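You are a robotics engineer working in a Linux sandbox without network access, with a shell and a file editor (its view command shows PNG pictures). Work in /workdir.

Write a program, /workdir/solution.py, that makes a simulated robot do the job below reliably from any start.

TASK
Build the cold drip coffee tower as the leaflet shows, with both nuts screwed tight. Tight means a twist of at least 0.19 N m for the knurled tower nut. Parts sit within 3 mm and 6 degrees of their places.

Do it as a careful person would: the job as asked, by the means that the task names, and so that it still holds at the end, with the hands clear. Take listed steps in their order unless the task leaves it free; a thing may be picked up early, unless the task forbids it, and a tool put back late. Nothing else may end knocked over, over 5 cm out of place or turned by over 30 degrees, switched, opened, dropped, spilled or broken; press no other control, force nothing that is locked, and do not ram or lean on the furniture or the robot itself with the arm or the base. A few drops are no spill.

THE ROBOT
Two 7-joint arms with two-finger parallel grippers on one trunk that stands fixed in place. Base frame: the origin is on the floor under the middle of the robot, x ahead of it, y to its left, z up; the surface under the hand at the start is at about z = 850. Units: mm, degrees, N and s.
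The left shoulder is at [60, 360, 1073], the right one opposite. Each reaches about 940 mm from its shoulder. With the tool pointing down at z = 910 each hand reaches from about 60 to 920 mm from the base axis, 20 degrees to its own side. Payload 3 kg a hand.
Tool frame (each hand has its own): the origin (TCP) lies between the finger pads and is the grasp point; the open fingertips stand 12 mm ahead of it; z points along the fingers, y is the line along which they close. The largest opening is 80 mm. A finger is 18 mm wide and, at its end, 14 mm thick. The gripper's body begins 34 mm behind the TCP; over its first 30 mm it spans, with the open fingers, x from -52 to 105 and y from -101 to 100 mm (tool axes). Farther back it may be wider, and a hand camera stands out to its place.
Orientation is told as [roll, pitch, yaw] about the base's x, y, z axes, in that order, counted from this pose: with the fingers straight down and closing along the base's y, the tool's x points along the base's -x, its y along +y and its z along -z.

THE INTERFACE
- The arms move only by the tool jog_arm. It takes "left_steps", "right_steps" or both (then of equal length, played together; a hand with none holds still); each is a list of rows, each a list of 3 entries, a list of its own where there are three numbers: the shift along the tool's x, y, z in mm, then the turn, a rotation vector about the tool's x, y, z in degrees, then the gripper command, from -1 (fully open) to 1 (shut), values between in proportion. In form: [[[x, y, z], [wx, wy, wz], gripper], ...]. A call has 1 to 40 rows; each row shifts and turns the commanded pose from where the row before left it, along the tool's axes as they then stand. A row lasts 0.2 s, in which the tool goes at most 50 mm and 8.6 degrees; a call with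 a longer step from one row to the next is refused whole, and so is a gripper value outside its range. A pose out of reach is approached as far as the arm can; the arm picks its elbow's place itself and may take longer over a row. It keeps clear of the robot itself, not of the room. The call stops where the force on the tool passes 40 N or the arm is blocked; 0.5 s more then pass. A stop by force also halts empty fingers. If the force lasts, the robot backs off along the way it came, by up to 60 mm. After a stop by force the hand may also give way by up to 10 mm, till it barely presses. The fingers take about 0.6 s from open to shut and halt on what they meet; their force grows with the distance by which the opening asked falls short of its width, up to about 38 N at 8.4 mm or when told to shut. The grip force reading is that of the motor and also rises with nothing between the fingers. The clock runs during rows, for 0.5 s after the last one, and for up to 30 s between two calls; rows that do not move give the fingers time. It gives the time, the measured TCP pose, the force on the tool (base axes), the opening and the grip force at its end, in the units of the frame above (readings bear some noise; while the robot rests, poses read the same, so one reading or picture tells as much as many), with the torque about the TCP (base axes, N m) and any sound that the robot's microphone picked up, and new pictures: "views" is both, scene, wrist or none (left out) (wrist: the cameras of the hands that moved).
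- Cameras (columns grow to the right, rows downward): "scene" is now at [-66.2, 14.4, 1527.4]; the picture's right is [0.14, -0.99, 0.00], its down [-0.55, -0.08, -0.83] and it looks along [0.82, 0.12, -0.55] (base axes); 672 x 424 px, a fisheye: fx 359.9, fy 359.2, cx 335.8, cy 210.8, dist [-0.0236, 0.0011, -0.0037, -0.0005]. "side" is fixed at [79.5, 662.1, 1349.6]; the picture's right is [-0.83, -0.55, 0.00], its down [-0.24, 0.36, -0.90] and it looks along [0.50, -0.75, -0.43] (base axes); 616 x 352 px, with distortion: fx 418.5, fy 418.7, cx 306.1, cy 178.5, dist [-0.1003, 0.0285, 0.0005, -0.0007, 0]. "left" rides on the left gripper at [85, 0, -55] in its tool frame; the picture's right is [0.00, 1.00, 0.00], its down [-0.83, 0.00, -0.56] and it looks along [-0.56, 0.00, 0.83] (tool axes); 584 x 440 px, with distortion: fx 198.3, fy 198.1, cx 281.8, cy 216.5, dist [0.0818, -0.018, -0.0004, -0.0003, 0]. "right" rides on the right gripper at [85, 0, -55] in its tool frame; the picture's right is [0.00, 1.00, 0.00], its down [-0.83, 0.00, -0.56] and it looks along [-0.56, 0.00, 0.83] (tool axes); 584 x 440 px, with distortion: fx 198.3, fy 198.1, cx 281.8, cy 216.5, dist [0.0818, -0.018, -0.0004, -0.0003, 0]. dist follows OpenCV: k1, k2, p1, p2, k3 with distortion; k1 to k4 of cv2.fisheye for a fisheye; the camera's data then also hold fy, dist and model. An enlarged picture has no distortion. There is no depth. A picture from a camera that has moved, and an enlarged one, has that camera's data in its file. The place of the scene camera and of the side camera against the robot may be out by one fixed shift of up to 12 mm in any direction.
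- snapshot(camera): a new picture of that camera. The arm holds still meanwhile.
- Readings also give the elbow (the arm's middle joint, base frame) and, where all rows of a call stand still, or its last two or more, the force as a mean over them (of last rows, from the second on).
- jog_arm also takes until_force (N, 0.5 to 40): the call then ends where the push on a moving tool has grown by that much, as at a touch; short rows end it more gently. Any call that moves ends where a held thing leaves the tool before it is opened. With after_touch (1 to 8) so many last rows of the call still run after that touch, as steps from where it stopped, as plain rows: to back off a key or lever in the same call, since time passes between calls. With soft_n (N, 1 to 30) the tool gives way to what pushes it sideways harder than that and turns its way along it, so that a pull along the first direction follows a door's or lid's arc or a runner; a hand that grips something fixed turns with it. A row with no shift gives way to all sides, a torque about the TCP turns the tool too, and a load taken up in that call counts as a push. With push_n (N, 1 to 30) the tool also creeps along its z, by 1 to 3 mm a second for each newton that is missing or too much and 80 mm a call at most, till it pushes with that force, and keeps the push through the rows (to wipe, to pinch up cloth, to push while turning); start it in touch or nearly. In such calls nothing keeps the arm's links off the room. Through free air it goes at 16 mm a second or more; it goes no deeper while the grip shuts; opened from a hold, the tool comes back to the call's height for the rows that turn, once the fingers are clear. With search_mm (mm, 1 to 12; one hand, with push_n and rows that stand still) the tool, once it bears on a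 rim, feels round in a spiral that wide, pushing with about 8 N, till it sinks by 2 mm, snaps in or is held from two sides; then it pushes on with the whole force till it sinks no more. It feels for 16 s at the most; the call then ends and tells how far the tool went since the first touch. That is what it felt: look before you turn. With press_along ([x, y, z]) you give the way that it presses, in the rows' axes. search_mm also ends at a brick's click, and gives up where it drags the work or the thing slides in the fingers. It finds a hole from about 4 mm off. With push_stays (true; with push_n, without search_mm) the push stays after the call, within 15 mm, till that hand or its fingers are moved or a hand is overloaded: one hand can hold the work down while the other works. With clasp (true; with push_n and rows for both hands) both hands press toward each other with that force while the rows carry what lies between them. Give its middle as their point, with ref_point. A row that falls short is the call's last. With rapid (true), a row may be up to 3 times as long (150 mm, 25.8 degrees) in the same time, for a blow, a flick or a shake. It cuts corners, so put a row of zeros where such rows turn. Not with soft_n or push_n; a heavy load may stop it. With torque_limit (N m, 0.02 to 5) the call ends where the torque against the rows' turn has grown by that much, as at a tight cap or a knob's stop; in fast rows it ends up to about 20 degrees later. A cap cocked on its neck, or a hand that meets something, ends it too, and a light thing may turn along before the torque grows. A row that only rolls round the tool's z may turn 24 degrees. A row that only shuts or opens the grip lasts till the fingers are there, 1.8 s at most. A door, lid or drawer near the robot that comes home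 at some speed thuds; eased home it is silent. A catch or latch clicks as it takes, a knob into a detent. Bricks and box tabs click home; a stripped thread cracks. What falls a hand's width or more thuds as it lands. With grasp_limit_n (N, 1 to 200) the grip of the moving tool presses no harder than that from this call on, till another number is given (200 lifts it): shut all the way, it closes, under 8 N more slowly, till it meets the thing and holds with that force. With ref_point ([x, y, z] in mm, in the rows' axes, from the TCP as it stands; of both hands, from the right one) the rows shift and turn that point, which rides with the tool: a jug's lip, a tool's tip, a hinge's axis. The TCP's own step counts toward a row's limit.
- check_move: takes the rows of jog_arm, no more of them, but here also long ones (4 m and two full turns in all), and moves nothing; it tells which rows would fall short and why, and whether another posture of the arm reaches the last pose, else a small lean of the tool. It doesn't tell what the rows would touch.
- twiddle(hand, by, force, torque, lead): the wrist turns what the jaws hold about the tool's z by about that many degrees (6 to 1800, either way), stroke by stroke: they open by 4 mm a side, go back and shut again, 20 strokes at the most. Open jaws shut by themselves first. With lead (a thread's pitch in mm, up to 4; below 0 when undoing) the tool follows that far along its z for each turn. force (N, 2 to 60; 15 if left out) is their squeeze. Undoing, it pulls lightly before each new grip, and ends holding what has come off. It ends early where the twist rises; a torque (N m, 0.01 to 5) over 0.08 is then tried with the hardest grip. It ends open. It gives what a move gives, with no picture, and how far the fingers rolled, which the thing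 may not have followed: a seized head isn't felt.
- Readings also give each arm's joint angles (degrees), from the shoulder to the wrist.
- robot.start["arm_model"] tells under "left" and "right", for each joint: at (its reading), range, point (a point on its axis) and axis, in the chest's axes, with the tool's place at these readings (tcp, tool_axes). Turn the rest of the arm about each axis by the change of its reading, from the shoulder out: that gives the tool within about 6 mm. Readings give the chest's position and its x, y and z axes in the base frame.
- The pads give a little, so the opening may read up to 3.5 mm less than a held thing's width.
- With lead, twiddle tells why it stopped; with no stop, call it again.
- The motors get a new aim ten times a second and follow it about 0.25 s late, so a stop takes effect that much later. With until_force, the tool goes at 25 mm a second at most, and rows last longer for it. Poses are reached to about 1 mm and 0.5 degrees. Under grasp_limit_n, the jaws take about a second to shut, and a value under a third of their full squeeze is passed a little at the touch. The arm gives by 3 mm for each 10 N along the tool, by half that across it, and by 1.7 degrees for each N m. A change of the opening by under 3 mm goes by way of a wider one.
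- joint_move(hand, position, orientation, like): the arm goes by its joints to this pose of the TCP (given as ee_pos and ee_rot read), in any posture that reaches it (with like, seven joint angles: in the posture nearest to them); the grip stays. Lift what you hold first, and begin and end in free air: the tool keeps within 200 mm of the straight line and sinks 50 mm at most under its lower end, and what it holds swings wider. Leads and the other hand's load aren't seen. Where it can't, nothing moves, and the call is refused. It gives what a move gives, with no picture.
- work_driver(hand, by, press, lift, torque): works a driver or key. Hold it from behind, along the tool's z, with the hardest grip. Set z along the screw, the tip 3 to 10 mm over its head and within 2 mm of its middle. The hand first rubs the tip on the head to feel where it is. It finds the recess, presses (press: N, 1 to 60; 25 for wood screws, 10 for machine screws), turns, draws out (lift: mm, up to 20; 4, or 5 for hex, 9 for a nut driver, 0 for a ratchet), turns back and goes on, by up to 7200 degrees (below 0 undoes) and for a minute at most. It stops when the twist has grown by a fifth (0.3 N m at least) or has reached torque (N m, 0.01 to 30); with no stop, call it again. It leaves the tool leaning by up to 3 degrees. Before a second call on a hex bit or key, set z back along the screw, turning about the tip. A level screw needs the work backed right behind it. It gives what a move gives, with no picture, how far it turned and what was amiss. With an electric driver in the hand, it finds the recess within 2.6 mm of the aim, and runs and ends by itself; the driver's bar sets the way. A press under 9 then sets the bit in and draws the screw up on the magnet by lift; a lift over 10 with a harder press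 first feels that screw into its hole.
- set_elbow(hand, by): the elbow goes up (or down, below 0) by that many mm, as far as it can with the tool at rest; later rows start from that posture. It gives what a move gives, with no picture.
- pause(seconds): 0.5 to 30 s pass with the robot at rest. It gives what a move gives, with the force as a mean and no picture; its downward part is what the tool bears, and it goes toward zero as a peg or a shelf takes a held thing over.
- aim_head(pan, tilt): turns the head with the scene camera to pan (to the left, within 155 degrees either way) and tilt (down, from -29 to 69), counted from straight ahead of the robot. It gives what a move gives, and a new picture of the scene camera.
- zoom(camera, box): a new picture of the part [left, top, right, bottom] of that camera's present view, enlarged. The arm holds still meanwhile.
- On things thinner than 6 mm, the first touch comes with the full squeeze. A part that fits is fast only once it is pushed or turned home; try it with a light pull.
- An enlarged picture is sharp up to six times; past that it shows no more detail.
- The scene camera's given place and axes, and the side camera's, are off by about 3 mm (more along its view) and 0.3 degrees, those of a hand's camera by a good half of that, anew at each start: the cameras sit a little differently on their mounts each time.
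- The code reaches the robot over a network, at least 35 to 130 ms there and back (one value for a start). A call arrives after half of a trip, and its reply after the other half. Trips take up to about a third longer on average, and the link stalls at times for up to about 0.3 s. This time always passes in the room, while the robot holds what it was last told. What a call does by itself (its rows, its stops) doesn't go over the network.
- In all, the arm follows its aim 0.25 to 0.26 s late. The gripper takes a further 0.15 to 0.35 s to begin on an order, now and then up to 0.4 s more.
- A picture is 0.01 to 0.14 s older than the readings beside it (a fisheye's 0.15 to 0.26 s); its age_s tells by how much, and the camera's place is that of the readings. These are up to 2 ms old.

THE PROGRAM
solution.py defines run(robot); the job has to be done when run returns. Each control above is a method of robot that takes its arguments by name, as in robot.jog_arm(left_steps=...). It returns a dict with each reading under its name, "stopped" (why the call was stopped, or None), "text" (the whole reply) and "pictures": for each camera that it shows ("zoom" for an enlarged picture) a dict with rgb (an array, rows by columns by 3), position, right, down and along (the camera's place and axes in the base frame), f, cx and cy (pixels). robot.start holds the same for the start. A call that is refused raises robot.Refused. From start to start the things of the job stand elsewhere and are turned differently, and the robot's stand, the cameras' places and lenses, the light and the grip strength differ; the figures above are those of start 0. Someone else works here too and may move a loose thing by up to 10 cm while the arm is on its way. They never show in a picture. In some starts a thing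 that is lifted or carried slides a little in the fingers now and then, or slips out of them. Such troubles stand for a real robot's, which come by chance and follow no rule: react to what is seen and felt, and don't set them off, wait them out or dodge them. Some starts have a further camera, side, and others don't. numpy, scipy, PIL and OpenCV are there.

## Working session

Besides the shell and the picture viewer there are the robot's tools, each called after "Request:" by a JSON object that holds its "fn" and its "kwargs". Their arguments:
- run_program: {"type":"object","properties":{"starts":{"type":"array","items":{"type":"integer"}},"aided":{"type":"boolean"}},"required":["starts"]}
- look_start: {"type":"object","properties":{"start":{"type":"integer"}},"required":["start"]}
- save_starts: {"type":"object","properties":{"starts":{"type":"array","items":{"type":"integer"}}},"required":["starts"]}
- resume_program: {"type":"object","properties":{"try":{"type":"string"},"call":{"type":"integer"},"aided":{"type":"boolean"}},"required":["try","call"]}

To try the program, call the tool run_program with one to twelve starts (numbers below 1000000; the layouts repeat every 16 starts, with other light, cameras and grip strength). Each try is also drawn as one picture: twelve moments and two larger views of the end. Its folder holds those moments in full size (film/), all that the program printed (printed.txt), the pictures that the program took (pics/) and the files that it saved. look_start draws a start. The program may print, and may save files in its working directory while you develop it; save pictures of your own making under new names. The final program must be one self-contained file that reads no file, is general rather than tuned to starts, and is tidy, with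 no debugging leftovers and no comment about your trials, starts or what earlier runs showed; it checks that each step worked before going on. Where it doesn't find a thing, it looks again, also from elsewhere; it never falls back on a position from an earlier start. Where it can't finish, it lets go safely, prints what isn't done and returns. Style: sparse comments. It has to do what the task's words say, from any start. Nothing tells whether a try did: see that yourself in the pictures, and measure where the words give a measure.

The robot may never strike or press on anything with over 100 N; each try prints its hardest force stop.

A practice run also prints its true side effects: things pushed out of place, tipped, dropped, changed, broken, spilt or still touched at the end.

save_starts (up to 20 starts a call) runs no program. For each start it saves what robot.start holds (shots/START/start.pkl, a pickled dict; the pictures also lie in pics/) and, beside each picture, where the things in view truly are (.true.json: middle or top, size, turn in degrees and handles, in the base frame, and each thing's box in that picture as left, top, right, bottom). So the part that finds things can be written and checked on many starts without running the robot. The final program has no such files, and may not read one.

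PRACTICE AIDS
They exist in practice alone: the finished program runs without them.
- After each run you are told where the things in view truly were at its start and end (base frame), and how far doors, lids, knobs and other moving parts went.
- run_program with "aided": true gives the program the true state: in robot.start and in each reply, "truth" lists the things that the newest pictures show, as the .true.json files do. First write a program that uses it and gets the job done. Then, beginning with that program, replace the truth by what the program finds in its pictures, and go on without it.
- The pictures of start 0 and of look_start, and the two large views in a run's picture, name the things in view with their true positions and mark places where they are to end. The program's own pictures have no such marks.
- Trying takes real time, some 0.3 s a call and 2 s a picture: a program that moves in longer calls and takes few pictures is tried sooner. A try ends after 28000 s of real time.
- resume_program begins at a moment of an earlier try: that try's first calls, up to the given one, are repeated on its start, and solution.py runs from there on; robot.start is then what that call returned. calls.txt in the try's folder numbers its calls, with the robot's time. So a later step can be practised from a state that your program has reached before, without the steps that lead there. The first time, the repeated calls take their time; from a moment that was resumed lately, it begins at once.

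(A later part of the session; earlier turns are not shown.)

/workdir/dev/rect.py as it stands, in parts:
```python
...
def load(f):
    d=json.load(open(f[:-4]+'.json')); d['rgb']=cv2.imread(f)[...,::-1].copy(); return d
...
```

```bash
cd /workdir && cat src/50_arm.py
```

```text
# ---------------------------------------------------------------- one arm

class Arm:
    def __init__(self, robot, readings, side):
        self.robot, self.readings, self.side = robot, readings, side
        self.chain, self.lens = Chain(robot.start, side), robot.start['pictures'][side]
        self.outward = -self.chain.inward
        self.mount, self.cast = CAMERA_MOUNT, (0, 0)
        self.opening, self.aim = 80, self.tool
        self.load = self.hold = None  # the part in the hand, and its pose in the tool frame
        self.lost = None
        self.home = shift(360, 480 * self.outward, 1290) @ DOWN
        self.home_joints = self.chain.postures(self.home[None], (0,))[1][0]

    @property
    def tool(self):
        angles = self.readings[self.side + '_ee_rot']
        return pose(self.readings[self.side + '_ee_pos'], Rotation.from_euler('xyz', angles, True).as_matrix()) @ DOWN

    @property
    def joints(self):
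        return np.array(self.readings[self.side + '_joint angles'])

    @property
    def width(self):
        return self.readings[self.side + '_width']

    @property
    def support(self):
        """The upward force on the tool."""
        return self.readings[self.side + '_ft_force'][2]

    @property
    def twist(self):
        """The torque on the tool about the vertical."""
        return self.readings[self.side + '_ft_torque'][2]

    def call(self, control, aim=None, **arguments):
        reply = getattr(self.robot, control)(**arguments)
        self.readings.update(reply)
        self.aim = self.tool if aim is None or reply['stopped'] or norm((aim - self.tool)[:3, 3]) > 4 else aim
        if self.load and self.opening == 0 and (self.width < 4 or 'left the tool' in str(reply['stopped'])):
            self.load.pose = self.tool @ self.hold
            self.lost, self.load = self.load, None
            raise Trouble(f'the {self.lost.kind.name} slipped out of the fingers')
        return reply

    def move(self, *legs, **options):
        """Goes straight to each (pose, mm per row) in turn. Gives the reason if it was stopped."""
        poses = [self.aim]
        for goal, stride in legs:
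            start = poses[-1]
            count = 1 + int(max(norm(goal[:3, 3] - start[:3, 3]) / stride, norm(rotvec(inv(start) @ goal)) / 6))
            poses += [blend(start, goal, (i + 1) / count) for i in range(count)]
        steps = [inv(a) @ b for a, b in itertools.pairwise(poses)]
        rows = [[step[:3, 3].round(4).tolist(), rotvec(step).round(4).tolist(), 1 - self.opening / 40] for step in steps]
        for i in range(0, len(rows), 40):
            reply = self.call('jog_arm', poses[:i + 41][-1], **{self.side + '_steps': rows[i:i + 40]}, **options)
            if reply['stopped']:
                break
        return reply['stopped']

    def reach(self, goal):
        """A short move that ends more exactly than rows do."""
        now = self.joints[None]
        self.swing(goal, self.chain.solve(now, self.chain.forward(now)[0] @ inv(self.tool) @ goal)[0][0], 0)

    def glide(self, goal):
        """Keeps to the straight line more closely than rows do."""
        start, count = self.aim, 1 + int(norm((goal - self.aim)[:3, 3]) / 18)
        for i in range(count):
            self.reach(blend(start, goal, (i + 1) / count))

    def lower(self, goal, heights, free):
        """Steps down to these heights over the goal. Gives whether nothing came in the way."""
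        for height in heights:
            self.reach(shift(z=height) @ goal)
            if self.support - free + 3 * (self.tool[2, 3] - goal[2, 3] - height) > 5 and self.support - free > 1.5:
                return False
        return True

    def rise(self, height):
        self.move((shift(z=min(height, 12)) @ self.aim, 6), (shift(z=height) @ self.aim, 22))

    def wipe(self, way):
        """Presses lightly on what is under the fingertips, draws it along and lifts off."""
        start, end = self.aim, pose(way) @ self.aim
        self.move(*[(start, 1)] * 6, (end, 3), *[(end, 1)] * 3, push_n=4, press_along=(-start[2, :3]).tolist())
        self.rise(start[2, 3] + 50 - self.tool[2, 3])

    def grip(self, opening):
        self.opening = float(np.clip(opening, 0, 80))
        self.move((self.aim, 1))

    def take(self, grip):
        """Shuts the fingers, which centres the part between them. Gives whether it is there."""
        self.grip(0)
        if not -4 < self.width - grip.width < 2:
            self.grip(grip.opening)
            return False
        hold = inv(self.tool) @ grip.part.pose
        pinch, axis = apply(hold, apply(grip.grasp, 3 * Z)), hold[:3, 2]
        self.load, self.hold = grip.part, shift(y=-pinch[1]) @ about(pinch, align(axis, axis * (1, 0, 1))) @ hold
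        return True

    def feels(self, width):
        """Whether something of that width is between the fingers."""
        opening = self.opening
        self.grip(0)
        found = abs(self.width - width) < 3
        self.grip(opening)
        return found

    def swing(self, goal, joints, splits=2):
        angles = Rotation.from_matrix((goal @ DOWN)[:3, :3]).as_euler('xyz', True)
        try:
            stopped = self.call('joint_move', goal, hand=self.side, position=goal[:3, 3].tolist(),
                                orientation=angles.tolist(), like=joints.tolist())['stopped']
        except self.robot.Refused as refusal:
            if not splits:
                raise Blocked(f'the {self.side} arm cannot go there: {refusal}') from None
            halfway = (self.joints + joints) / 2
            self.swing(self.chain.forward(halfway[None])[0][0], halfway, splits - 1)
            return self.swing(goal, joints, splits - 1)
        if stopped:
            raise Trouble(f'the {self.side} arm was stopped: {stopped}')

    def look(self, points):
        """A list with an enlarged picture of the points; empty if they are out of view."""
        lens, camera = self.lens, self.tool @ self.mount
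        ahead = apply(inv(camera), points)
        xy = ahead[:, :2] / np.maximum(ahead[:, 2:], 1)
        xy /= np.maximum(1, norm(xy)[:, None] / 1.7)
        r2 = norm(xy)[:, None] ** 2
        uv = xy * (1 + lens['dist'][0] * r2 + lens['dist'][1] * r2 ** 2) * lens['f'] + (lens['cx'], lens['cy'])
        size = np.array(lens['rgb'].shape[1::-1])
        low, high = np.clip([uv.min(0), uv.max(0)], 0, size)
        if (high - low).min() < 10:
            return []
        pad = np.maximum(size / 6 - (high - low), 0) / 2
        box = np.clip([low - pad, high + pad], 0, size).ravel()
        picture = self.robot.zoom(camera=self.side, box=box.tolist())['pictures']['zoom']
        centre = picture['cx'], picture['cy']
        return [View(picture['rgb'], camera, picture['f'], centre, self.tool, self.width, self.cast)]

    def look_at(self, point, radius):
        return self.look(point + radius * np.vstack([circle(8), Z, -Z, circle(8)[:, [0, 2, 1]], circle(8)[:, [2, 0, 1]]]))
```

```bash
cd /workdir && cat src/60_plan.py
```

```text
# ---------------------------------------------------------------- choosing grips and ways

SPINS = np.array([turn(angle * Z) for angle in range(0, 360, 15)])
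STAND_OFF = 80
STROKE = 100  # how far a slanted hand turns a nut at a time
TRUNK = np.array([(-70, 0, z, 140) for z in range(700, 1700, 100)], float)


def crowding(gap, least, ample):
    """A cost that is small for an ample gap and endless below the least one."""
    return np.where(gap < least, np.inf, (ample / np.maximum(gap, least)) ** 2)


def within(balls, point, radius):
    return balls[norm(balls[:, :2] - point[:2]) < radius + balls[:, 3]]


def slant_cost(tools):
    slant = 180 - lean(tools)
    return np.where(slant > 86, np.inf, (slant / 40) ** 2)


@dataclass(eq=False)
class Target:
    """Where a part may be let go: on the tower; with a tilt, on a free spot; without a pose, into the other hand."""
    pose: np.ndarray
    depth: float = 0  # how far it slides in
    fall: float = 0  # how far above its seat it is let go
    support: Part = None
    tilt: float = None
    cost: float = 0

    def tools(self, shape, grasp):
        if self.pose is None:
            return SPINS @ DOWN
        if self.tilt is None:
            return shift(z=self.fall) @ self.pose @ SPINS @ grasp
        return self.pose @ SPINS @ resting(shape, turn(self.tilt * grasp[:3, 1]), np.zeros(3)) @ grasp

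    def spin_costs(self, kind):
        if self.tilt is not None or not kind.period:
            return np.zeros(len(SPINS))
        return np.where(np.arange(0, 360, 15) % kind.period, 7 if kind.shape is VALVE else np.inf, 0)


@dataclass
class Grip:
    arm: Arm
    part: Part
    grasp: np.ndarray  # the tool's pose in the part's frame
    width: float
    opening: float
    joints: np.ndarray  # the posture at the stand-off
    way: np.ndarray = None  # with a way, the part is not lifted but drawn along under the fingertips


class Planner:
    """Judges poses and ways against the scene as it is known now."""

    def __init__(self, arms, parts, terrain, tried, parked, daring):
        self.arms, self.parts, self.terrain, self.parked = arms, parts, terrain, parked
        self.tried = tried  # arms and tool poses that came to nothing
        self.daring = daring  # how much is given up of the allowance round the arm and the backdrop
        self.level = terrain.level if terrain else COUNTER
        self.top = max([self.level + ROD_TOP] + [p.skin[:, 2].max() for p in parts if p.seat is not None])
        self.balls, self.bulk = cache(self.balls), cache(self.bulk)

    def balls(self, *without):
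        return as_balls(np.vstack([np.empty((0, 3))] + [p.skin for p in self.parts if p not in without]))

    def bulk(self, arm, without):
        """Coarse balls for all that the arm has to keep away from."""
        other = next(a for a in self.arms if a is not arm)
        tool, joints = (other.home, other.home_joints) if self.parked else (other.tool, other.joints)
        links = [as_balls(np.linspace(a[0], b[0], 6), radius + 20) for a, b, radius in other.chain.links(joints[None])]
        return np.vstack([as_balls(thinned(self.balls(without)[:, :3], 14), 4), TRUNK, *links,
                          as_balls(apply(tool, [(10, 0, -85)]), 145), *([self.terrain.backdrop] if self.terrain else [])])

    def opening(self, width):
        return min(80, width + 15 - self.daring / 2.5)

    def stand_off(self, part, tools):
        """Where the hand halts on its way to these poses at the part; never down in the sink."""
        return shift(z=self.level - self.terrain.floor(part.middle)) @ tools @ shift(z=-STAND_OFF)

    def lift(self, part):
        """How far the part is lifted straight up."""
        on_tower = any(p.seat is not None and norm(p.skin[:, :2] - part.middle[:2]).min() < 15 for p in self.parts)
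        return max(50, (self.top + 25 if on_tower else self.level + 125) - part.skin[:, 2].min())

    def hand_cost(self, tools, opening, ways, close, others):
        """The cost of the hand's clearance at each tool pose, and on the ways that start there."""
        boxes, cost, spot = hand_boxes(opening), slant_cost(tools), tools[:, :3, 3].mean(0)
        extremes = np.vstack([corners(*box) for box in boxes])
        heights = tools[:, 2, :3] @ extremes.T + tools[:, 2, 3:] - self.terrain.floor(spot)
        cost += crowding(heights.min(1), 1.2, 1.2) + crowding(heights[:, 48:].min(1), 6, 14)
        others = np.vstack([others, self.terrain.bowl]) if spot[2] < self.level else others
        relief = np.vstack([within(self.terrain.relief, spot, 70), within(self.terrain.relief, spot, 170)[::7]])
        for balls, least, ample in ((close, 0.7, 0.7), (relief, 1, 3), (within(others, spot, 330), 2.5, 8),
                                    (within(self.terrain.backdrop, spot, 400) - (0, 0, 0, self.daring), 6, 18)):
            todo = np.isfinite(cost)
            cost[todo] += crowding(np.min([hand_gap(T[todo], boxes, balls) for T in (tools, *ways)], 0), least, ample)
        todo = np.isfinite(cost)
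        gap = hand_gap(tools[todo], boxes, within(self.terrain.clutter, spot, 330))
        cost[todo] += (0.5 + len(self.tried)) * np.maximum(0, 18 - gap)
        return cost

    def posture_cost(self, arm, part, cost, tools, ways):
        """Adds the cost of the best posture for each tool pose; gives also its joints at the first way's end."""
        total, joints = np.full(len(tools), np.inf), np.zeros((len(tools), 7))
        if not np.isfinite(cost).any():
            return total, joints
        index, first = arm.chain.postures(tools[np.isfinite(cost)])
        index = np.flatnonzero(np.isfinite(cost))[index]
        cost = cost + (np.minimum(0, tools[:, 1, 3] * arm.outward + 100) / 130) ** 2
        for tried in (T for other, T in self.tried if other is arm):
            miss = inv(tried) @ tools
            away = norm(miss[:, :3, 3])
            cost += 3 * (away < 120) + 15 * np.exp(-(norm(rotvec(miss)) / 50) ** 2) * (away < 35)
        cost, q = cost[index], first
        for goals in (tools, *ways[::-1]):
            if not len(index):
                return total, joints
            q, reached = arm.chain.solve(first, goals[index])
            cost = cost + np.where(reached, 0, np.inf) + crowding(arm.chain.slack(q), 8, 12)
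            cost += crowding(arm.chain.arm_gap(q, self.bulk(arm, part), self.level + 20) + self.daring, 8, 18)
            good = np.isfinite(cost)
            index, first, q, cost = index[good], first[good], q[good], cost[good]
        cost += np.abs(q - arm.joints).sum(1) / 400 + (q[:, 2] / 70) ** 2
        order = np.argsort(-cost)
        total[index[order]], joints[index[order]] = cost[order], q[order]
        return total, joints

    def pick_costs(self, arms, part, grasps, width):
        tools = part.pose @ grasps
        ways = [tools @ shift(z=-back) for back in (15, 40, STAND_OFF)] + [shift(z=50) @ tools]
        cost = self.hand_cost(tools, self.opening(width), ways, as_balls(part.skin), self.balls(part))
        todo = np.isfinite(cost)
        cost[todo] += crowding(hand_gap(tools[todo], hand_boxes(width + 3), as_balls(part.skin)), 0.9, 0)
        if part.kind.period == 180:
            cost += crowding(np.abs(grasps[:, 1, 1]), 0.75, 0)
        ways = [self.stand_off(part, tools), shift(z=self.lift(part)) @ tools]
        return [self.posture_cost(arm, part, cost, tools, ways) for arm in arms]

    def entry(self, target):
        """How far above the target a part arrives."""
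        return self.top + 28 - target.pose[2, 3] - target.fall if target.tilt is None else 120

    def place_costs(self, arms, part, grasp, width, target):
        if target.pose is None:
            cost = min([np.inf] + [cost for cost, *_ in self.second_grasps(part, grasp, width)])
            return [(np.full(len(SPINS), target.cost + cost), SPINS)] * len(arms)
        tools = target.tools(part.kind.shape, grasp)
        close = [target.support] if target.support and target.support.kind.shape is not BASE else []
        cost = self.hand_cost(tools, width + 9, [shift(z=40) @ tools],
                              as_balls(close[0].skin if close else np.empty((0, 3))), self.balls(part, *close))
        if target.tilt is not None:
            others, skin = cKDTree(self.balls(part)[:, :2]), thinned(part.kind.shape.skin, 6)
            for i, T in enumerate(tools @ inv(grasp)):
                cost[i] += crowding(others.query(apply(T, skin)[:, :2])[0].min() * self.terrain.even(apply(T, skin)), 6, 12)
        else:  # the camera should see the part from its side, and below the fingers
            sight = np.degrees(np.arccos(unit(apply(grasp, CAMERA_MOUNT[:3, 3]))[2]))
            cost += (max(0, 35 - sight) / 12) ** 2 + 70 * (part.kind.shape.height - grasp[2, 3] > 65)
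        cost += target.cost
        return [self.posture_cost(arm, part, cost, tools, [shift(z=self.entry(target)) @ tools]) for arm in arms]

    def best_grip(self, parts, targets, offsets):
        """The cheapest way to take one of the parts such that it can be let go at one of the targets."""
        kind, choices = parts[0].kind, []
        for part, (rank, (width, height)), pitch in itertools.product(parts, enumerate(kind.grips), range(-165, 181, 15)):
            spin, rot = heading(part.pose[2, :3]) * (lean(part.pose) > 8), turn((pitch + offsets[1]) * Y)
            lying = 70 < lean(part.pose) < 120  # then the pads keep to its upper side, clear of the floor
            side = lying * np.sign(rot[0, 2]) * max(4, 9 * np.abs(rot[0, :3]).sum() + 1.8 - width / 2)
            grasp = turn((spin + offsets[0]) * Z) @ shift(side, 0, height) @ rot @ DOWN @ shift(z=-3)
            pick = cache(lambda p=part, g=grasp, w=width: self.pick_costs(self.arms, p, SPINS @ g, w))
            least = 0.5 * rank + slant_cost(part.pose @ SPINS @ grasp).min()
            choices += [(least + t.cost + slant_cost(t.tools(kind.shape, grasp))[0], rank, part, grasp, width, pick, t)
                        for t in targets if np.isfinite(least)]
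        best, grip, index = np.inf, None, np.arange(len(SPINS))
        for least, rank, part, grasp, width, pick, target in sorted(choices, key=lambda choice: choice[0]):
            if least + 2.5 >= best:
                break
            able = [(arm, *found) for arm, found in zip(self.arms, pick()) if np.isfinite(found[0]).any()]
            places = self.place_costs([arm for arm, *_ in able], part, grasp, width, target) if able else []
            for (arm, cost, joints), (onward, _) in zip(able, places):
                cost = cost + 0.5 * rank + (onward + target.spin_costs(kind)[index - index[:, None]]).min(1)
                if cost.min() < best:
                    best, i = cost.min(), cost.argmin()
                    grip = Grip(arm, part, SPINS[i] @ grasp, width, self.opening(width), joints[i])
        return best, grip

    def ways_out(self, part):
        """Short ways on which the part can slide without meeting anything, those that gain most room first."""
        terrain, skin, gains = self.terrain, thinned(part.skin, 3), {}
        steps = terrain.relief[terrain.relief[:, 2] > max(skin[:, 2].min() + 3, self.level)]
        balls = within(np.vstack([self.balls(part), steps, terrain.clutter, terrain.backdrop]), part.middle, 400)
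        balls = np.vstack([balls, terrain.bowl]) if part.middle[2] < self.level else balls
        around, ways = cKDTree(balls[:, :3]), 45 * circle(16)
        for i, way in enumerate(ways):
            distance, nearest = around.query(skin + np.linspace(0, way, 8)[:, None])
            gaps, (start, end) = (distance - balls[nearest, 3]).min(1), part.middle + np.outer((0, 1), way)
            brinks = [min(30, point[0] - terrain.front, abs(terrain.from_sink(point))) for point in (start, end)]
            if gaps[1:].min() > min(gaps[0] - 0.5, 4) and brinks[1] >= brinks[0]:
                gains[i] = min(gaps[-1], 40) + min(norm(end - self.parts[0].pose[:3, 3]), 220) / 2 - max(end[0], 700)
        return ways[sorted(gains, key=gains.get, reverse=True)]

    def best_drag(self, part):
        """The cheapest way to set the fingertips on the part and draw it into the open."""
        shape, axis, opening = part.kind.shape, part.pose[:3, 2], part.kind.grips[0][0] / 2
        crest = part.skin[part.skin[:, 2] > part.skin[:, 2].max() - 2]
        spots = [crest.mean(0)]
        if 60 < lean(part.pose) < 120:
            spots += [spots[0] + along * np.ptp(crest @ axis) * axis for along in (-0.35, 0.35)]
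        elif lean(part.pose) < 10:  # its rim may be in reach where its middle is not
            rim = shape.skin[norm(shape.skin[:, :2]) > shape.radius - 5, 2].max()
            spots += [apply(part.pose, rim * Z) + (shape.radius - 4) * unit((arm.chain.points[0] - part.middle) * (1, 1, 0))
                      for arm in self.arms]
        slants = [turn(pitch * Y) @ DOWN @ shift(9 * np.sign(pitch), 0, -12) for pitch in range(-60, 61, 12)]
        tools = np.vstack([pose(spot + 3 * Z) @ SPINS @ turn(spin * Z) @ slant
                           for spot in spots for spin in (0, 7.5) for slant in slants])
        tools = tools[hand_gap(shift(z=2) @ tools, hand_boxes(opening), as_balls(part.skin)) > 1]
        for way in self.ways_out(part)[:4]:
            ways = [self.stand_off(part, tools), pose(way - 6 * Z) @ tools, pose(way + 50 * Z) @ tools]
            cost = self.hand_cost(shift(z=-4) @ tools, opening, ways, as_balls(np.empty((0, 3))), self.balls(part))
            cost += 8 * np.abs(tools[:, :3, 1] @ axis) + norm(tools[:, :2, 3] - part.middle[:2]) / shape.size
            found = [(arm, *self.posture_cost(arm, part, cost, tools, ways)) for arm in self.arms]
            arm, cost, joints = min(found, key=lambda option: option[1].min())
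            if cost[i := cost.argmin()] < np.inf:
                return Grip(arm, part, inv(part.pose) @ tools[i], 0, opening, joints[i], way)

    def best_release(self, arm, width, targets):
        """For the part in the hand: the best target, the tool's pose there and the posture above it."""
        best, grasp = (np.inf,), inv(arm.hold)
        for target in targets:
            if target.cost > best[0]:
                continue
            cost, joints = self.place_costs([arm], arm.load, grasp, width, target)[0]
            cost += target.spin_costs(arm.load.kind)
            if cost.min() < best[0]:
                best = cost.min(), target, target.tools(arm.load.kind.shape, grasp)[cost.argmin()], joints[cost.argmin()]
        return best[1:]

    def second_grasps(self, part, grasp, width):
        """Ways for the other hand to take a part that is held like this: cost, grasp and width."""
        lattice = np.mgrid[:1:15j, :1:15j, :1:15j].reshape(3, -1).T
        hand = as_balls(apply(grasp, thinned(np.vstack([a + lattice * (b - a) for a, b in hand_boxes(width + 6)]), 4)))
        for (rank, (span, height)), pitch in itertools.product(enumerate(part.kind.grips[:3]), (0, 25, -25)):
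            tools, boxes = SPINS @ shift(z=height) @ turn(pitch * Y) @ DOWN @ shift(z=-3), hand_boxes(span + 6)
            cost = 0.5 * rank + crowding(hand_gap(tools, boxes, as_balls(part.kind.shape.skin)), 1, 1)
            for back in (0, 20, 45):
                todo = np.isfinite(cost)
                cost[todo] += crowding(hand_gap(tools[todo] @ shift(z=-back), boxes, hand), 4, 8)
            if cost.min() < np.inf:
                yield cost.min(), tools[cost.argmin()], span

    def meeting(self, arm, other, targets):
        """Where the arm holds its part out, in which posture, and how the other one takes it."""
        part, options = arm.load, []
        for cost, grasp, width in self.second_grasps(part, inv(arm.hold), arm.width):
            cost += min(self.place_costs([other], part, grasp, width, t)[0][0].min() for t in targets if t.pose is not None)
            facing = align(Z - (arm.hold @ grasp)[:3, 2], -arm.outward * Y)
            tools = np.array([shift(x, 0, self.top + 150) @ turn(yaw * Z) @ turn(roll * Y) @ facing for x, yaw, roll
                              in itertools.product((470, 550), (-20, 0, 20), range(15, 360, 30))])
            takes, cost = tools @ arm.hold @ grasp, np.full(len(tools), cost)
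            cost, joints = self.posture_cost(arm, part, cost, tools, [tools, tools @ shift(z=-STAND_OFF)])
            cost, ready = self.posture_cost(other, part, cost, takes, [takes @ shift(z=-STAND_OFF)])
            if cost[i := cost.argmin()] < np.inf:
                options.append((cost[i], tools[i], joints[i], Grip(other, part, grasp, width, width + 10, ready[i])))
        if not options:
            raise Trouble(f'the {part.kind.name} cannot be passed to the other hand')
        return min(options, key=lambda option: option[0])[1:]

    def turning_grip(self, nut):
        """A grip on the nut with room to turn it; a slanted one only if no upright hand gets there."""
        for pitch in (0, 20, -20, 35, -35):
            grasps = SPINS @ shift(z=17) @ turn(pitch * Y) @ DOWN
            tools, grips = nut.pose @ grasps, []
            ways = [shift(z=32) @ tools] + [nut.pose @ turn(a * STROKE * Z) @ grasps for a in (-0.5, -0.25, 0.25, 0.5)]
            room = self.hand_cost(tools, 40, ways, as_balls(nut.skin), self.balls(nut))
            for arm in self.arms:
                cost, joints = self.posture_cost(arm, nut, room, tools, ways)
                grips.append((cost.min(), Grip(arm, nut, grasps[cost.argmin()], 2 * NUT.radius, 40, joints[cost.argmin()])))
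            cost, grip = min(grips, key=lambda option: option[0])
            if cost < np.inf:
                return grip
        raise Trouble('the nut is out of reach for turning')

    def gaps(self, arm, q):
        """For each posture, the gaps round the hand with its load, round the arm, and to the counter."""
        balls, tools = self.bulk(arm, arm.load), arm.chain.forward(q)[0]
        gap = hand_gap(tools, hand_boxes(arm.width), balls)
        points = corners((-50, -100, -50), (110, 100, -34)) if not arm.load else apply(
            arm.hold, thinned(arm.load.kind.shape.skin, 12))
        points = np.vstack([points, 12 * Z]) @ tools[:, :3, :3].transpose(0, 2, 1) + tools[:, None, :3, 3]
        if arm.load:
            distance, nearest = cKDTree(balls[:, :3]).query(points)
            gap = np.minimum(gap, (distance - balls[nearest, 3]).min(1))
        return np.column_stack([gap, arm.chain.arm_gap(q, balls, self.level + 20), points[..., 2].min(1) - self.level - 30])

    def clearance(self, arm, q):
        return self.gaps(arm, q).min(1)

    def route(self, arm, goal):
        """Postures to pass through on the way to the goal posture."""
        def shortfall(a, b):
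            q = np.linspace(a, b, 3 + int(np.abs(a - b).max() / 3))
            tools = arm.chain.forward(q)[0]
            away = norm(tools[:, None, :3, 3] - ends[:, :3, 3])
            wanted = np.minimum(35, (gaps - 2 + 0.12 * away[..., None]).min(1))
            lack = (wanted - self.gaps(arm, q)) * 35 / np.maximum(wanted, 15)
            low = np.minimum(self.level + 230, (ends[:, 2, 3] - 10 + 0.3 * (away - 60)).min(1)) - tools[:, 2, 3]
            far = tools[:, 0, 3] - max(680, ends[:, 0, 3].max() + 30)
            return max(0, lack.max(), low.max() / 4, far.max() / 4)

        direct = np.linspace(arm.joints, goal, 5)
        poses, nodes = arm.chain.forward(direct)[0], [arm.joints, goal, arm.home_joints]
        ends, gaps = poses[::4], self.gaps(arm, direct[::4])
        for up, back in ((60, 0), (150, 0), (150, 90), (200, 180)):
            lifted = poses.copy()
            lifted[:, :2, 3] += back * unit(arm.chain.points[0, :2] - poses[:, :2, 3])
            lifted[:, 2, 3] = np.maximum(poses[:, 2, 3] + 30, self.top + up)
            q, reached = arm.chain.solve(direct, lifted, 25)
            q = np.vstack([q[reached & (arm.chain.slack(q) > 5)], arm.chain.postures(lifted[::2], (0, 45))[1]])
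            nodes += list(q[self.clearance(arm, q) > 15]) if len(q) else []
        nodes, lacks = np.array(nodes), {}
        cost = np.abs(nodes[:, None] - nodes).max(2) + 30
        while True:
            onward, path = dijkstra(cost, indices=1, return_predecessors=True)[1], [0]
            while path[-1] != 1:
                path.append(onward[path[-1]])
            legs = list(itertools.pairwise(path))
            if all(leg in lacks for leg in legs):
                break
            for a, b in set(legs) - set(lacks):
                lacks[a, b] = lacks[b, a] = shortfall(nodes[a], nodes[b])
                cost[a, b] = cost[b, a] = cost[a, b] + 40 * lacks[a, b] + 5 * lacks[a, b] ** 2
        if max(lacks[leg] for leg in legs) > 15:
            raise Blocked(f'there is no free way for the {arm.side} arm')
        return nodes[path]

    def travel(self, arm, goal, joints):
        stops = np.vstack([np.linspace(a, b, 2 + int(np.abs(b - a)[:6].max() / 60))[1:]
                           for a, b in itertools.pairwise(self.route(arm, joints))])
        for q, T in zip(stops, [*arm.chain.forward(stops)[0][:-1], goal]):
            arm.swing(T, q)

    def vantages(self, arm, point, distance, count, spread):
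        """Free poses and postures from which the camera sees the point, as different as the spread asks."""
        tools = []
        for yaw, bearing, height in itertools.product(range(0, 360, 40), range(90, 271, 45), (55, 75)):
            out = apply(turn(bearing * Z) @ turn(-height * Y), X)
            rot = turn(yaw * Z) @ DOWN
            rot = align(apply(rot, unit((-0.35, 0, 1))), -out) @ rot
            tools.append(pose(point + distance * out / out[2] ** 0.7) @ rot @ pose(-arm.mount[:3, 3]))
        index, q = arm.chain.postures(np.array(tools), (0, 45))
        tools = np.array(tools)[index]
        good = (lean(tools) > 130) & (tools[:, 0, 3] < 800)
        good[good] = self.clearance(arm, q[good]) > 35 if good.any() else False
        tools, q, chosen = tools[good], q[good], []
        looks = np.hstack([2 * unit((tools @ arm.mount)[:, :3, 3] - point), spread * tools[:, :3, 0]])
        for _ in range(min(count, len(q))):
            novelty = norm(looks[:, None] - looks[chosen]).min(1, initial=9)
            chosen.append(np.argmax(novelty - np.abs(q - arm.joints)[:, :6].max(1) / 150
                                    - np.abs(q - arm.joints)[:, 6] / 600))
        return [(tools[i], q[i]) for i in sorted(chosen, key=lambda i: q[i, 6])]
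```

```bash
cd /workdir && sed -n 484,620p runs/046_start1607/calls.txt | awk '{printf "%s:%s:%s ", $1,$2,substr($4,1,5)}'; echo; ls runs/046_start1607/pics | grep png | sed -n 195,260p | tr '\n' ' '; cat runs/046_start1607/pics/$(ls runs/046_start1607/pics | grep json | sed -n 200p)
```

```text
484:597.2:zoom 485:598.8:jog_a 486:602.0:joint 487:603.9:joint 488:604.0:zoom 489:607.2:jog_a 490:608.1:joint 491:608.2:zoom 492:611.2:jog_a 493:612.1:joint 494:613.3:jog_a 495:615.7:jog_a 496:617.0:jog_a 497:618.6:joint 498:618.8:zoom 499:621.1:joint 500:621.2:zoom 501:625.2:joint 502:625.3:zoom 503:631.0:joint 504:631.1:zoom 505:631.2:zoom 506:631.3:zoom 507:631.4:zoom 508:634.4:joint 509:634.5:zoom 510:634.6:zoom 511:634.7:zoom 512:634.8:zoom 513:635.0:zoom 514:635.1:zoom 515:637.0:joint 516:637.1:zoom 517:637.2:zoom 518:637.3:zoom 519:637.5:zoom 520:637.6:zoom 521:637.7:zoom 522:641.2:joint 523:642.8:joint 524:642.9:zoom 525:643.0:zoom 526:643.2:zoom 527:643.3:zoom 528:645.5:joint 529:645.6:zoom 530:645.7:zoom 531:645.8:zoom 532:646.0:zoom 533:646.1:zoom 534:646.2:zoom 535:648.3:joint 536:648.4:zoom 537:648.5:zoom 538:648.7:zoom 539:648.8:zoom 540:648.9:zoom 541:649.0:zoom 542:681.3:joint 543:683.8:joint 544:685.4:joint 545:685.5:zoom 546:688.8:jog_a 547:689.6:joint 548:689.7:zoom 549:692.7:jog_a 550:694.4:joint 551:695.8:jog_a 552:698.2:jog_a 553:700.3:joint 554:702.6:joint 555:705.1:joint 556:706.8:joint 557:706.9:zoom 558:707.1:zoom 559:708.0:joint 560:709.5:jog_a 561:709.6:zoom 562:709.7:zoom 563:711.1:pause 564:711.9:joint 565:712.8:joint 566:713.6:joint 567:714.5:joint 568:715.3:joint 569:716.2:joint 570:717.0:joint 571:717.9:joint 572:718.7:joint 573:719.5:joint 574:720.4:joint 575:721.2:joint 576:722.0:joint 577:722.8:joint 578:723.7:joint 579:724.5:joint 580:725.3:joint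 581:726.1:joint 582:727.0:joint 583:727.8:joint 584:728.6:joint 585:729.9:jog_a 586:731.5:jog_a 587:732.9:jog_a 588:734.8:joint 589:737.3:joint 590:740.4:joint 591:742.6:jog_a 592:742.7:zoom 593:743.7:joint 594:744.6:joint 595:745.8:jog_a 596:747.0:jog_a 597:815.0:twidd 598:815.8:jog_a 599:817.2:jog_a 600:820.9:joint 601:821.8:jog_a 602:821.9:zoom 603:822.9:joint 604:823.7:joint 605:867.3:twidd 606:868.1:jog_a 607:869.5:jog_a 608:871.8:joint 609:872.6:jog_a 610:872.8:zoom 611:873.8:joint 612:874.6:joint 613:939.9:twidd 614:940.8:jog_a 615:942.2:jog_a 616:943.0:jog_a 617:944.6:jog_a 618:947.2:joint 619:949.1:joint 620:949.2:zoom 
564_zoom.png 565_zoom.png 568_zoom.png 569_zoom.png 570_zoom.png 571_zoom.png 573_zoom.png 574_zoom.png 575_zoom.png 576_zoom.png 577_zoom.png 578_zoom.png 580_zoom.png 581_zoom.png 582_zoom.png 583_zoom.png 584_zoom.png 585_zoom.png 590_zoom.png 593_zoom.png 602_zoom.png 603_zoom.png 606_zoom.png 607_zoom.png 638_zoom.png 649_zoom.png 658_zoom.png 669_zoom.png 670_zoom.png 671_zoom.png 672_zoom.png 674_zoom.png 675_zoom.png 676_zoom.png 677_zoom.png 678_zoom.png 679_zoom.png 681_zoom.png 682_zoom.png 683_zoom.png 684_zoom.png 685_zoom.png 686_zoom.png 689_zoom.png 690_zoom.png 691_zoom.png 692_zoom.png 694_zoom.png 695_zoom.png 696_zoom.png 697_zoom.png 698_zoom.png 699_zoom.png 701_zoom.png 702_zoom.png 703_zoom.png 704_zoom.png 705_zoom.png 706_zoom.png 710_zoom.png 711_zoom.png 712_zoom.png 713_zoom.png 714_zoom.png 718_zoom.png 719_zoom.png {"position": [368.6, -357.2, 1304.3], "right": [0.0005, 1.0, -0.0022], "down": [0.8267, 0.0007, 0.5626], "along": [0.5626, -0.0021, -0.8267], "f": 738.9, "cx": -10.2, "cy": 112.1, "age_s": 0.101}
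```

```bash
cd /workdir && ls runs/046_start1607/pics | grep png | awk -F_ '$1>=505 && $1<=548' | tr '\n' ' '; echo; python3 - <<'E'
import json,glob
for f in sorted(glob.glob('/workdir/runs/046_start1607/pics/5[0-4]?_zoom.json')):
    j=json.load(open(f)); print(f[-13:], j['position'], j['along'], j['f'])
E
sed -n '/class Terrain/,$p' src/45_find.py; nproc; cat dev/off.py | head -60
```

```text
508_zoom.png 509_zoom.png 512_zoom.png 513_zoom.png 526_zoom.png 527_zoom.png 531_zoom.png 534_zoom.png 541_zoom.png 543_zoom.png 545_zoom.png 548_zoom.png 
500_zoom.json [569.1, 338.8, 1013.5] [-0.2941, -0.4873, -0.8222] 374.3
502_zoom.json [567.2, 339.1, 969.7] [-0.2787, -0.4845, -0.8292] 258.5
508_zoom.json [650.2, 103.0, 1201.2] [-0.2505, -0.5015, -0.8281] 236.9
509_zoom.json [650.2, 103.0, 1201.2] [-0.2506, -0.5014, -0.8281] 386.7
512_zoom.json [650.7, 103.8, 1183.6] [-0.2507, -0.5014, -0.828] 350.2
513_zoom.json [650.7, 103.8, 1183.6] [-0.2506, -0.5015, -0.828] 225.3
526_zoom.json [651.2, 103.5, 1183.3] [-0.2507, -0.5015, -0.828] 349.9
527_zoom.json [651.2, 103.4, 1183.2] [-0.2507, -0.5015, -0.828] 259.5
531_zoom.json [519.2, 201.1, 974.3] [-0.7594, 0.0009, -0.6507] 1195.0
534_zoom.json [507.8, 200.8, 932.1] [-0.7592, 0.0008, -0.6507] 1038.5
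541_zoom.json [400.5, 111.1, 1186.5] [-0.2393, 0.3492, -0.9059] 343.4
543_zoom.json [401.2, 424.2, 1170.5] [0.042, -0.765, -0.6426] 454.4
545_zoom.json [177.7, 201.2, 1171.1] [0.7666, -0.0004, -0.6422] 449.2
548_zoom.json [368.9, 356.5, 1305.5] [0.5641, 0.0002, -0.8257] 488.3
549_zoom.json [369.0, 356.6, 1305.5] [0.5642, 0.0004, -0.8256] 491.8
class Terrain:
    """The heights of the trays, and of whatever else is on the counter but is not one of the parts."""

    def __init__(self, views, ground, parts):
        self.ground, self.level = ground, ground[0, 0, 2]
        covered = np.zeros(ground.shape[:2], 'B')
        for part in parts:
            cv2.fillConvexPoly(covered, cv2.convexHull(self.cells(part.skin)[:, ::-1].astype(np.int32)), 1)
        self.heights = np.zeros(covered.shape, 'f')
        tray = (tone_map(views, ['tray'], ground + TRAY * Z) > 0.55).astype('B')
        tray = cv2.morphologyEx(cv2.morphologyEx(tray, cv2.MORPH_OPEN, np.ones((4, 4))), cv2.MORPH_CLOSE, np.ones((9, 9)))
        for contour in cv2.findContours(tray, cv2.RETR_EXTERNAL, cv2.CHAIN_APPROX_SIMPLE)[0]:
            if cv2.contourArea(contour) > 1500:
                box = np.rint(cv2.boxPoints(cv2.minAreaRect(contour))).astype(np.int32)
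                cv2.fillConvexPoly(self.heights, box, TRAY)
                for ends in sorted(zip(box, np.roll(box, 1, 0)), key=lambda side: norm(side[0] - side[1]))[:2]:
                    cv2.line(self.heights, *ends, 2 * TRAY, 2)
        for part in parts:
            if part.kind.shape in (DARK_SHELF, PALE_SHELF):
                self.heights[tuple(self.cells(apply(part.pose, SHELF_RESTS)).T)] = part.skin[:, 2].min() + 1 - self.level
            elif part.kind.shape is COLUMN and abs(part.pose[2, 2]) > 0.9:
                self.heights[tuple(self.cells(part.middle[None])[0])] = PEG_TOP
        steel = tone_map(views, ['sink'], ground)
        strips = cv2.blur(steel, (31, 153), borderType=cv2.BORDER_CONSTANT)
        rim = strips[:, :-31] - strips[:, 31:]
        self.sink = ground[np.unravel_index(rim.argmax(), rim.shape)] - (8, 170, 0)
        self.heights[(self.from_sink(ground) < 0) & (self.heights == 0)] = -BOWL_DEPTH
        self.other, standing = np.zeros(covered.shape, 'f'), cv2.dilate(covered, np.ones((7, 7))) == 0
        standing &= (self.heights == 0) & (cv2.blur(steel, (15, 15)) < 0.5)
        self.bare = (tone_map(views, ['counter', 'tray'], ground) > 0.25) | (self.heights == TRAY)
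        for height in (10, 30, 60, 100, 150):
            standing &= tone_map(views, ['counter', 'tray'], ground + 0.6 * height * Z) < 0.1
            self.other[cv2.morphologyEx(standing.astype('B'), cv2.MORPH_OPEN, np.ones((7, 7))) > 0] = height

    def cells(self, points):
        index = np.rint((points - self.ground[0, 0])[:, :2] / norm(self.ground[1, 0] - self.ground[0, 0]))
        return np.clip(index, 0, np.subtract(self.ground.shape[:2], 1)).astype(int)

    def from_sink(self, points):
        """How far outside the sink's opening the points are."""
        return norm(np.maximum(np.abs(points - self.sink)[..., :2] - BOWL + BOWL_CORNER, 0)) - BOWL_CORNER

    def floor(self, point):
        return self.level - BOWL_DEPTH * (point[2] < self.level)

    def floors(self, part):
        """The heights of what lies under and right beside the part."""
        near = norm((self.ground - part.middle)[..., :2]) < part.kind.shape.radius + 5
        return self.level + np.unique([*self.heights[near], self.heights[tuple(self.cells(part.middle[None])[0])]])

    @cached_property
    def front(self):
        """How near to the robot the counter is known to reach."""
        return self.ground[self.heights != 0, 0].min()

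    @cached_property
    def relief(self):
        return as_balls((self.ground + self.heights[..., None] * Z)[self.heights > 0])

    @cached_property
    def bowl(self):
        """The sink's walls and the counter round it."""
        points = ground_grid(self.sink - 330, self.sink + 330, self.level, 15)
        out = self.from_sink(points)
        walls = [points[np.abs(out + depth / 5) < 11] - depth * Z for depth in range(0, BOWL_DEPTH, 15)]
        return as_balls(np.vstack([points[out > 0] + 15 * Z, *walls]), 5)

    @cached_property
    def clutter(self):
        walls = [self.ground[(self.other >= h) & (cv2.erode(self.other, np.ones((3, 3))) < h + 15)] + h * Z
                 for h in range(10, 150, 15)]
        return as_balls(thinned(np.vstack(walls), 12))

    @cached_property
    def backdrop(self):
        """The leaning leaflet (the widest thing at the back), the tall things beside it, the wall and the tap."""
        xs, ys = self.ground[:, 0, 0], self.ground[0, :, 1]
        things = cv2.morphologyEx(((self.other > 0) & (xs[:, None] > 650)).astype('B'), cv2.MORPH_CLOSE, np.ones((1, 11)))
        things[-1, :3] = 1
        _, labels, stats, _ = cv2.connectedComponentsWithStats(things)
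        leaflet = labels == 1 + stats[1:, cv2.CC_STAT_WIDTH].argmax()
        feet = np.where(leaflet, xs[:, None], np.inf).min(0)
        foot = np.median(feet[leaflet.any(0)])
        wall, span = foot + 105, ys[np.abs(feet - foot) < 35]
        beside = (ys < span.min() - 12) | (ys > span.max() + 12)
        leaflet[:, beside], feet[beside] = False, np.inf
        fronts = np.where((self.other > 100) & ~leaflet & (xs[:, None] > wall - 165), xs[:, None], np.inf).min(0)
        balls = []
        for y, height in itertools.product(range(-800, 801, 24), range(10, 640, 24)):
            near = np.abs(ys - y) < 15
            x = min((feet[near] + height / 2).min(initial=wall), fronts[near].min(initial=wall) if height < 250 else wall)
            balls += [(deeper + 15, y, self.level + height, 17) for deeper in np.arange(x, wall + 1, 40)]
        tap = self.sink[:2] + along_polygon(TAP, 25)[0]
        return np.vstack([balls, *(as_balls(raised(tap, self.level + height), 30) for height in range(0, 331, 30))])

    def free_spots(self, radius, parts, wish, count):
        """Flat, bare places with room around them, each with its cost; wish gives a cost for any point."""
        free = self.bare & (cv2.dilate(self.heights, np.ones((3, 3))) == self.heights)
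        free &= self.ground[..., 0] >= self.front
        empty = np.ones(free.shape, 'B')
        for part in parts:
            empty[tuple(self.cells(part.skin).T)] = 0
        edge, room = (3 * cv2.distanceTransform(mask.astype('B'), cv2.DIST_L2, 5) - radius for mask in (free, empty))
        cost = np.where((edge > 12) & (room > 22), wish(self.ground) + np.maximum(80 - room, 0) / 10, np.inf)
        spots = []
        while len(spots) < count and np.isfinite(cost).any():
            index = np.unravel_index(cost.argmin(), cost.shape)
            spots.append((self.ground[index] + self.heights[index] * Z, cost[index]))
            cost[norm(self.ground - self.ground[index]) < 70] = np.inf
        return spots

    def even(self, points):
        cells = tuple(self.cells(points).T)
        return np.ptp(self.heights[cells]) == 0 and not self.other[cells].any()

2
import glob,pickle,time,sys
for f in sorted(glob.glob('/workdir/src/*.py')): exec(compile(open(f).read(),f,'exec'))
def cam_of(p): return pose(p['position'],Rotation.from_matrix(np.transpose([p['right'],p['down'],p['along']])).as_matrix())
def mkview(l,cast=(0,0)):
    p=l['pic']; return View(cv2.imdecode(p['rgb'],1),l['tool']@CAMERA_MOUNT,p['f'],(p['cx'],p['cy']),l['tool'],80,cast)
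def survey(s):
    d=pickle.load(open(f'/workdir/data/c{s}.pkl','rb')); V=[]; d['cast']={}
    for h in('left','right'):
        v=[top_view([mkview(l) for l in d['log'] if l['hand']==h and l['tag']==f'survey{k}'],850) for k in range(3)]
        d['cast'][h]=c=counter_cast(v)
        for x in v: x.cast=c
        V+=v
    return d,V
SH={'tower base':BASE,'glass carafe':CARAFE,'carafe funnel':FUNNEL,'brass column':COLUMN,'dark shelf':DARK_SHELF,'pale shelf':PALE_SHELF,'grounds glass':GLASS,'filter disc':FILTER,'drip spreader':SPREADER,'drip valve':VALVE,'tank bung':BUNG,'water tank':TANK,'tank lid':LID}
def truth_pose(t): return shift(t['centre'][0],t['centre'][1],t['foot_top_z'][0])@turn([0,0,t['yaw']])@(shift(0,7.5) if 'valve' in t['name'] else np.eye(4))
def draw(view,items,crop=None,size=300,gain=1.5,step=2):
    im=np.clip(view.rgb*float(gain),0,255).astype('B')
    if crop is None: k=size/im.shape[1]; o=np.zeros(2); hh=int(im.shape[0]*k)
    else:
        r=crop[1]*view.scale(crop[0]); o=view.project(crop[0])-r; k=size/2/r; hh=size
    im=cv2.warpAffine(im,np.array([[k,0,-o[0]*k],[0,k,-o[1]*k]]),(size,hh),flags=cv2.INTER_CUBIC)
    for sh,T in items:
        L=Outline(sh,T,view,step)
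        for p,s in zip((L.uv-o)*k,L.support()): cv2.circle(im,(int(p[0]*8),int(p[1]*8)),7,(0,255,0) if s>.3 else (255,0,0),-1,cv2.LINE_AA,3)
    return im
def grid(ims,cols,out='/workdir/pics/s.png'):
    h=max(i.shape[0] for i in ims); w=max(i.shape[1] for i in ims); W=np.zeros((-(-len(ims)//cols)*h,cols*w,3),'B')
    for k,i in enumerate(ims): W[k//cols*h:k//cols*h+i.shape[0],k%cols*w:k%cols*w+i.shape[1]]=i
    cv2.imwrite(out,W[...,::-1])
np.set_printoptions(suppress=True,linewidth=200,precision=2)
LAY=(0,1,2,3,4,5,6,7,8,9,10,12,13)
def cached(s):
    V,t=pickle.load(open(f'/tmp/v{s}.pkl','rb')); return [View(v[0].astype('f'),*v[1:]) for v in V],t
PAL=dict(black=(0,0,0),steel=(0,0,255),cream=(255,255,255),glass=(0,255,0),walnut=(120,60,20),beech=(255,160,120),brass=(255,220,0),red=(255,0,0),tray=(0,160,200))
def tones_pic(v):
    im=np.full(v.rgb.shape,128,'B')
    for t,c in PAL.items(): im[v.tones[t]>0]=c
    return im
def seen_in(name,minscale=1.4,maxtilt=0):
    cal=pickle.load(open('/workdir/data/cal.pkl','rb')); G=[]
    for s in LAY:
        d=pickle.load(open(f'/workdir/data/c{s}.pkl','rb'))
        for t in [t for t in d['truth'] if t['name']==name and t['tilt']<=maxtilt][:1]:
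            T=truth_pose(t); V=[]
            for l in d['log']:
                p=l['pic']; C=l['tool']@CAMERA_MOUNT; C=nudged(C,C,cal[s,l['hand']]); v=View(None,C,p['f'],(p['cx'],p['cy']),l['tool'],80,(0,0))
                uv=v.project(apply(T,SH[name].skin))
                if (uv>0).all() and (uv<(584,443)).all() and v.scale(T[:3,3])>minscale: v.rgb=cv2.imdecode(p['rgb'],1); V.append(v)
            if V: G.append(dict(V=V,T=T))
    return G
Terrain.sink=np.array([766.,-615,850])
class Fake:
    class Refused(Exception): pass
class Rec:
    def __init__(s,run):
        s.d=d=glob.glob(f'/workdir/runs/{run}')[0]; s.E,s.T=pickle.load(open(d+'/episodes.pkl','rb')); s.start=pickle.load(open(d+'/start.pkl','rb'))
        s.V=[v for f in sorted(glob.glob(d+'/views*.pkl')) for v in pickle.load(open(f,'rb'))]
    def view(s,i): v=s.V[i]; w=View(cv2.imdecode(v[0],1),*v[1:7]); w.truth=v[7]; w.id=i; return w
    def views(s,e): e=s.E[e]; return [s.view(i) for i in [i for a in e['args'] if isinstance(a,list) for i in a]+list(range(e['v0'],e['v1']))]
    def job(s,e,when='before'):
```

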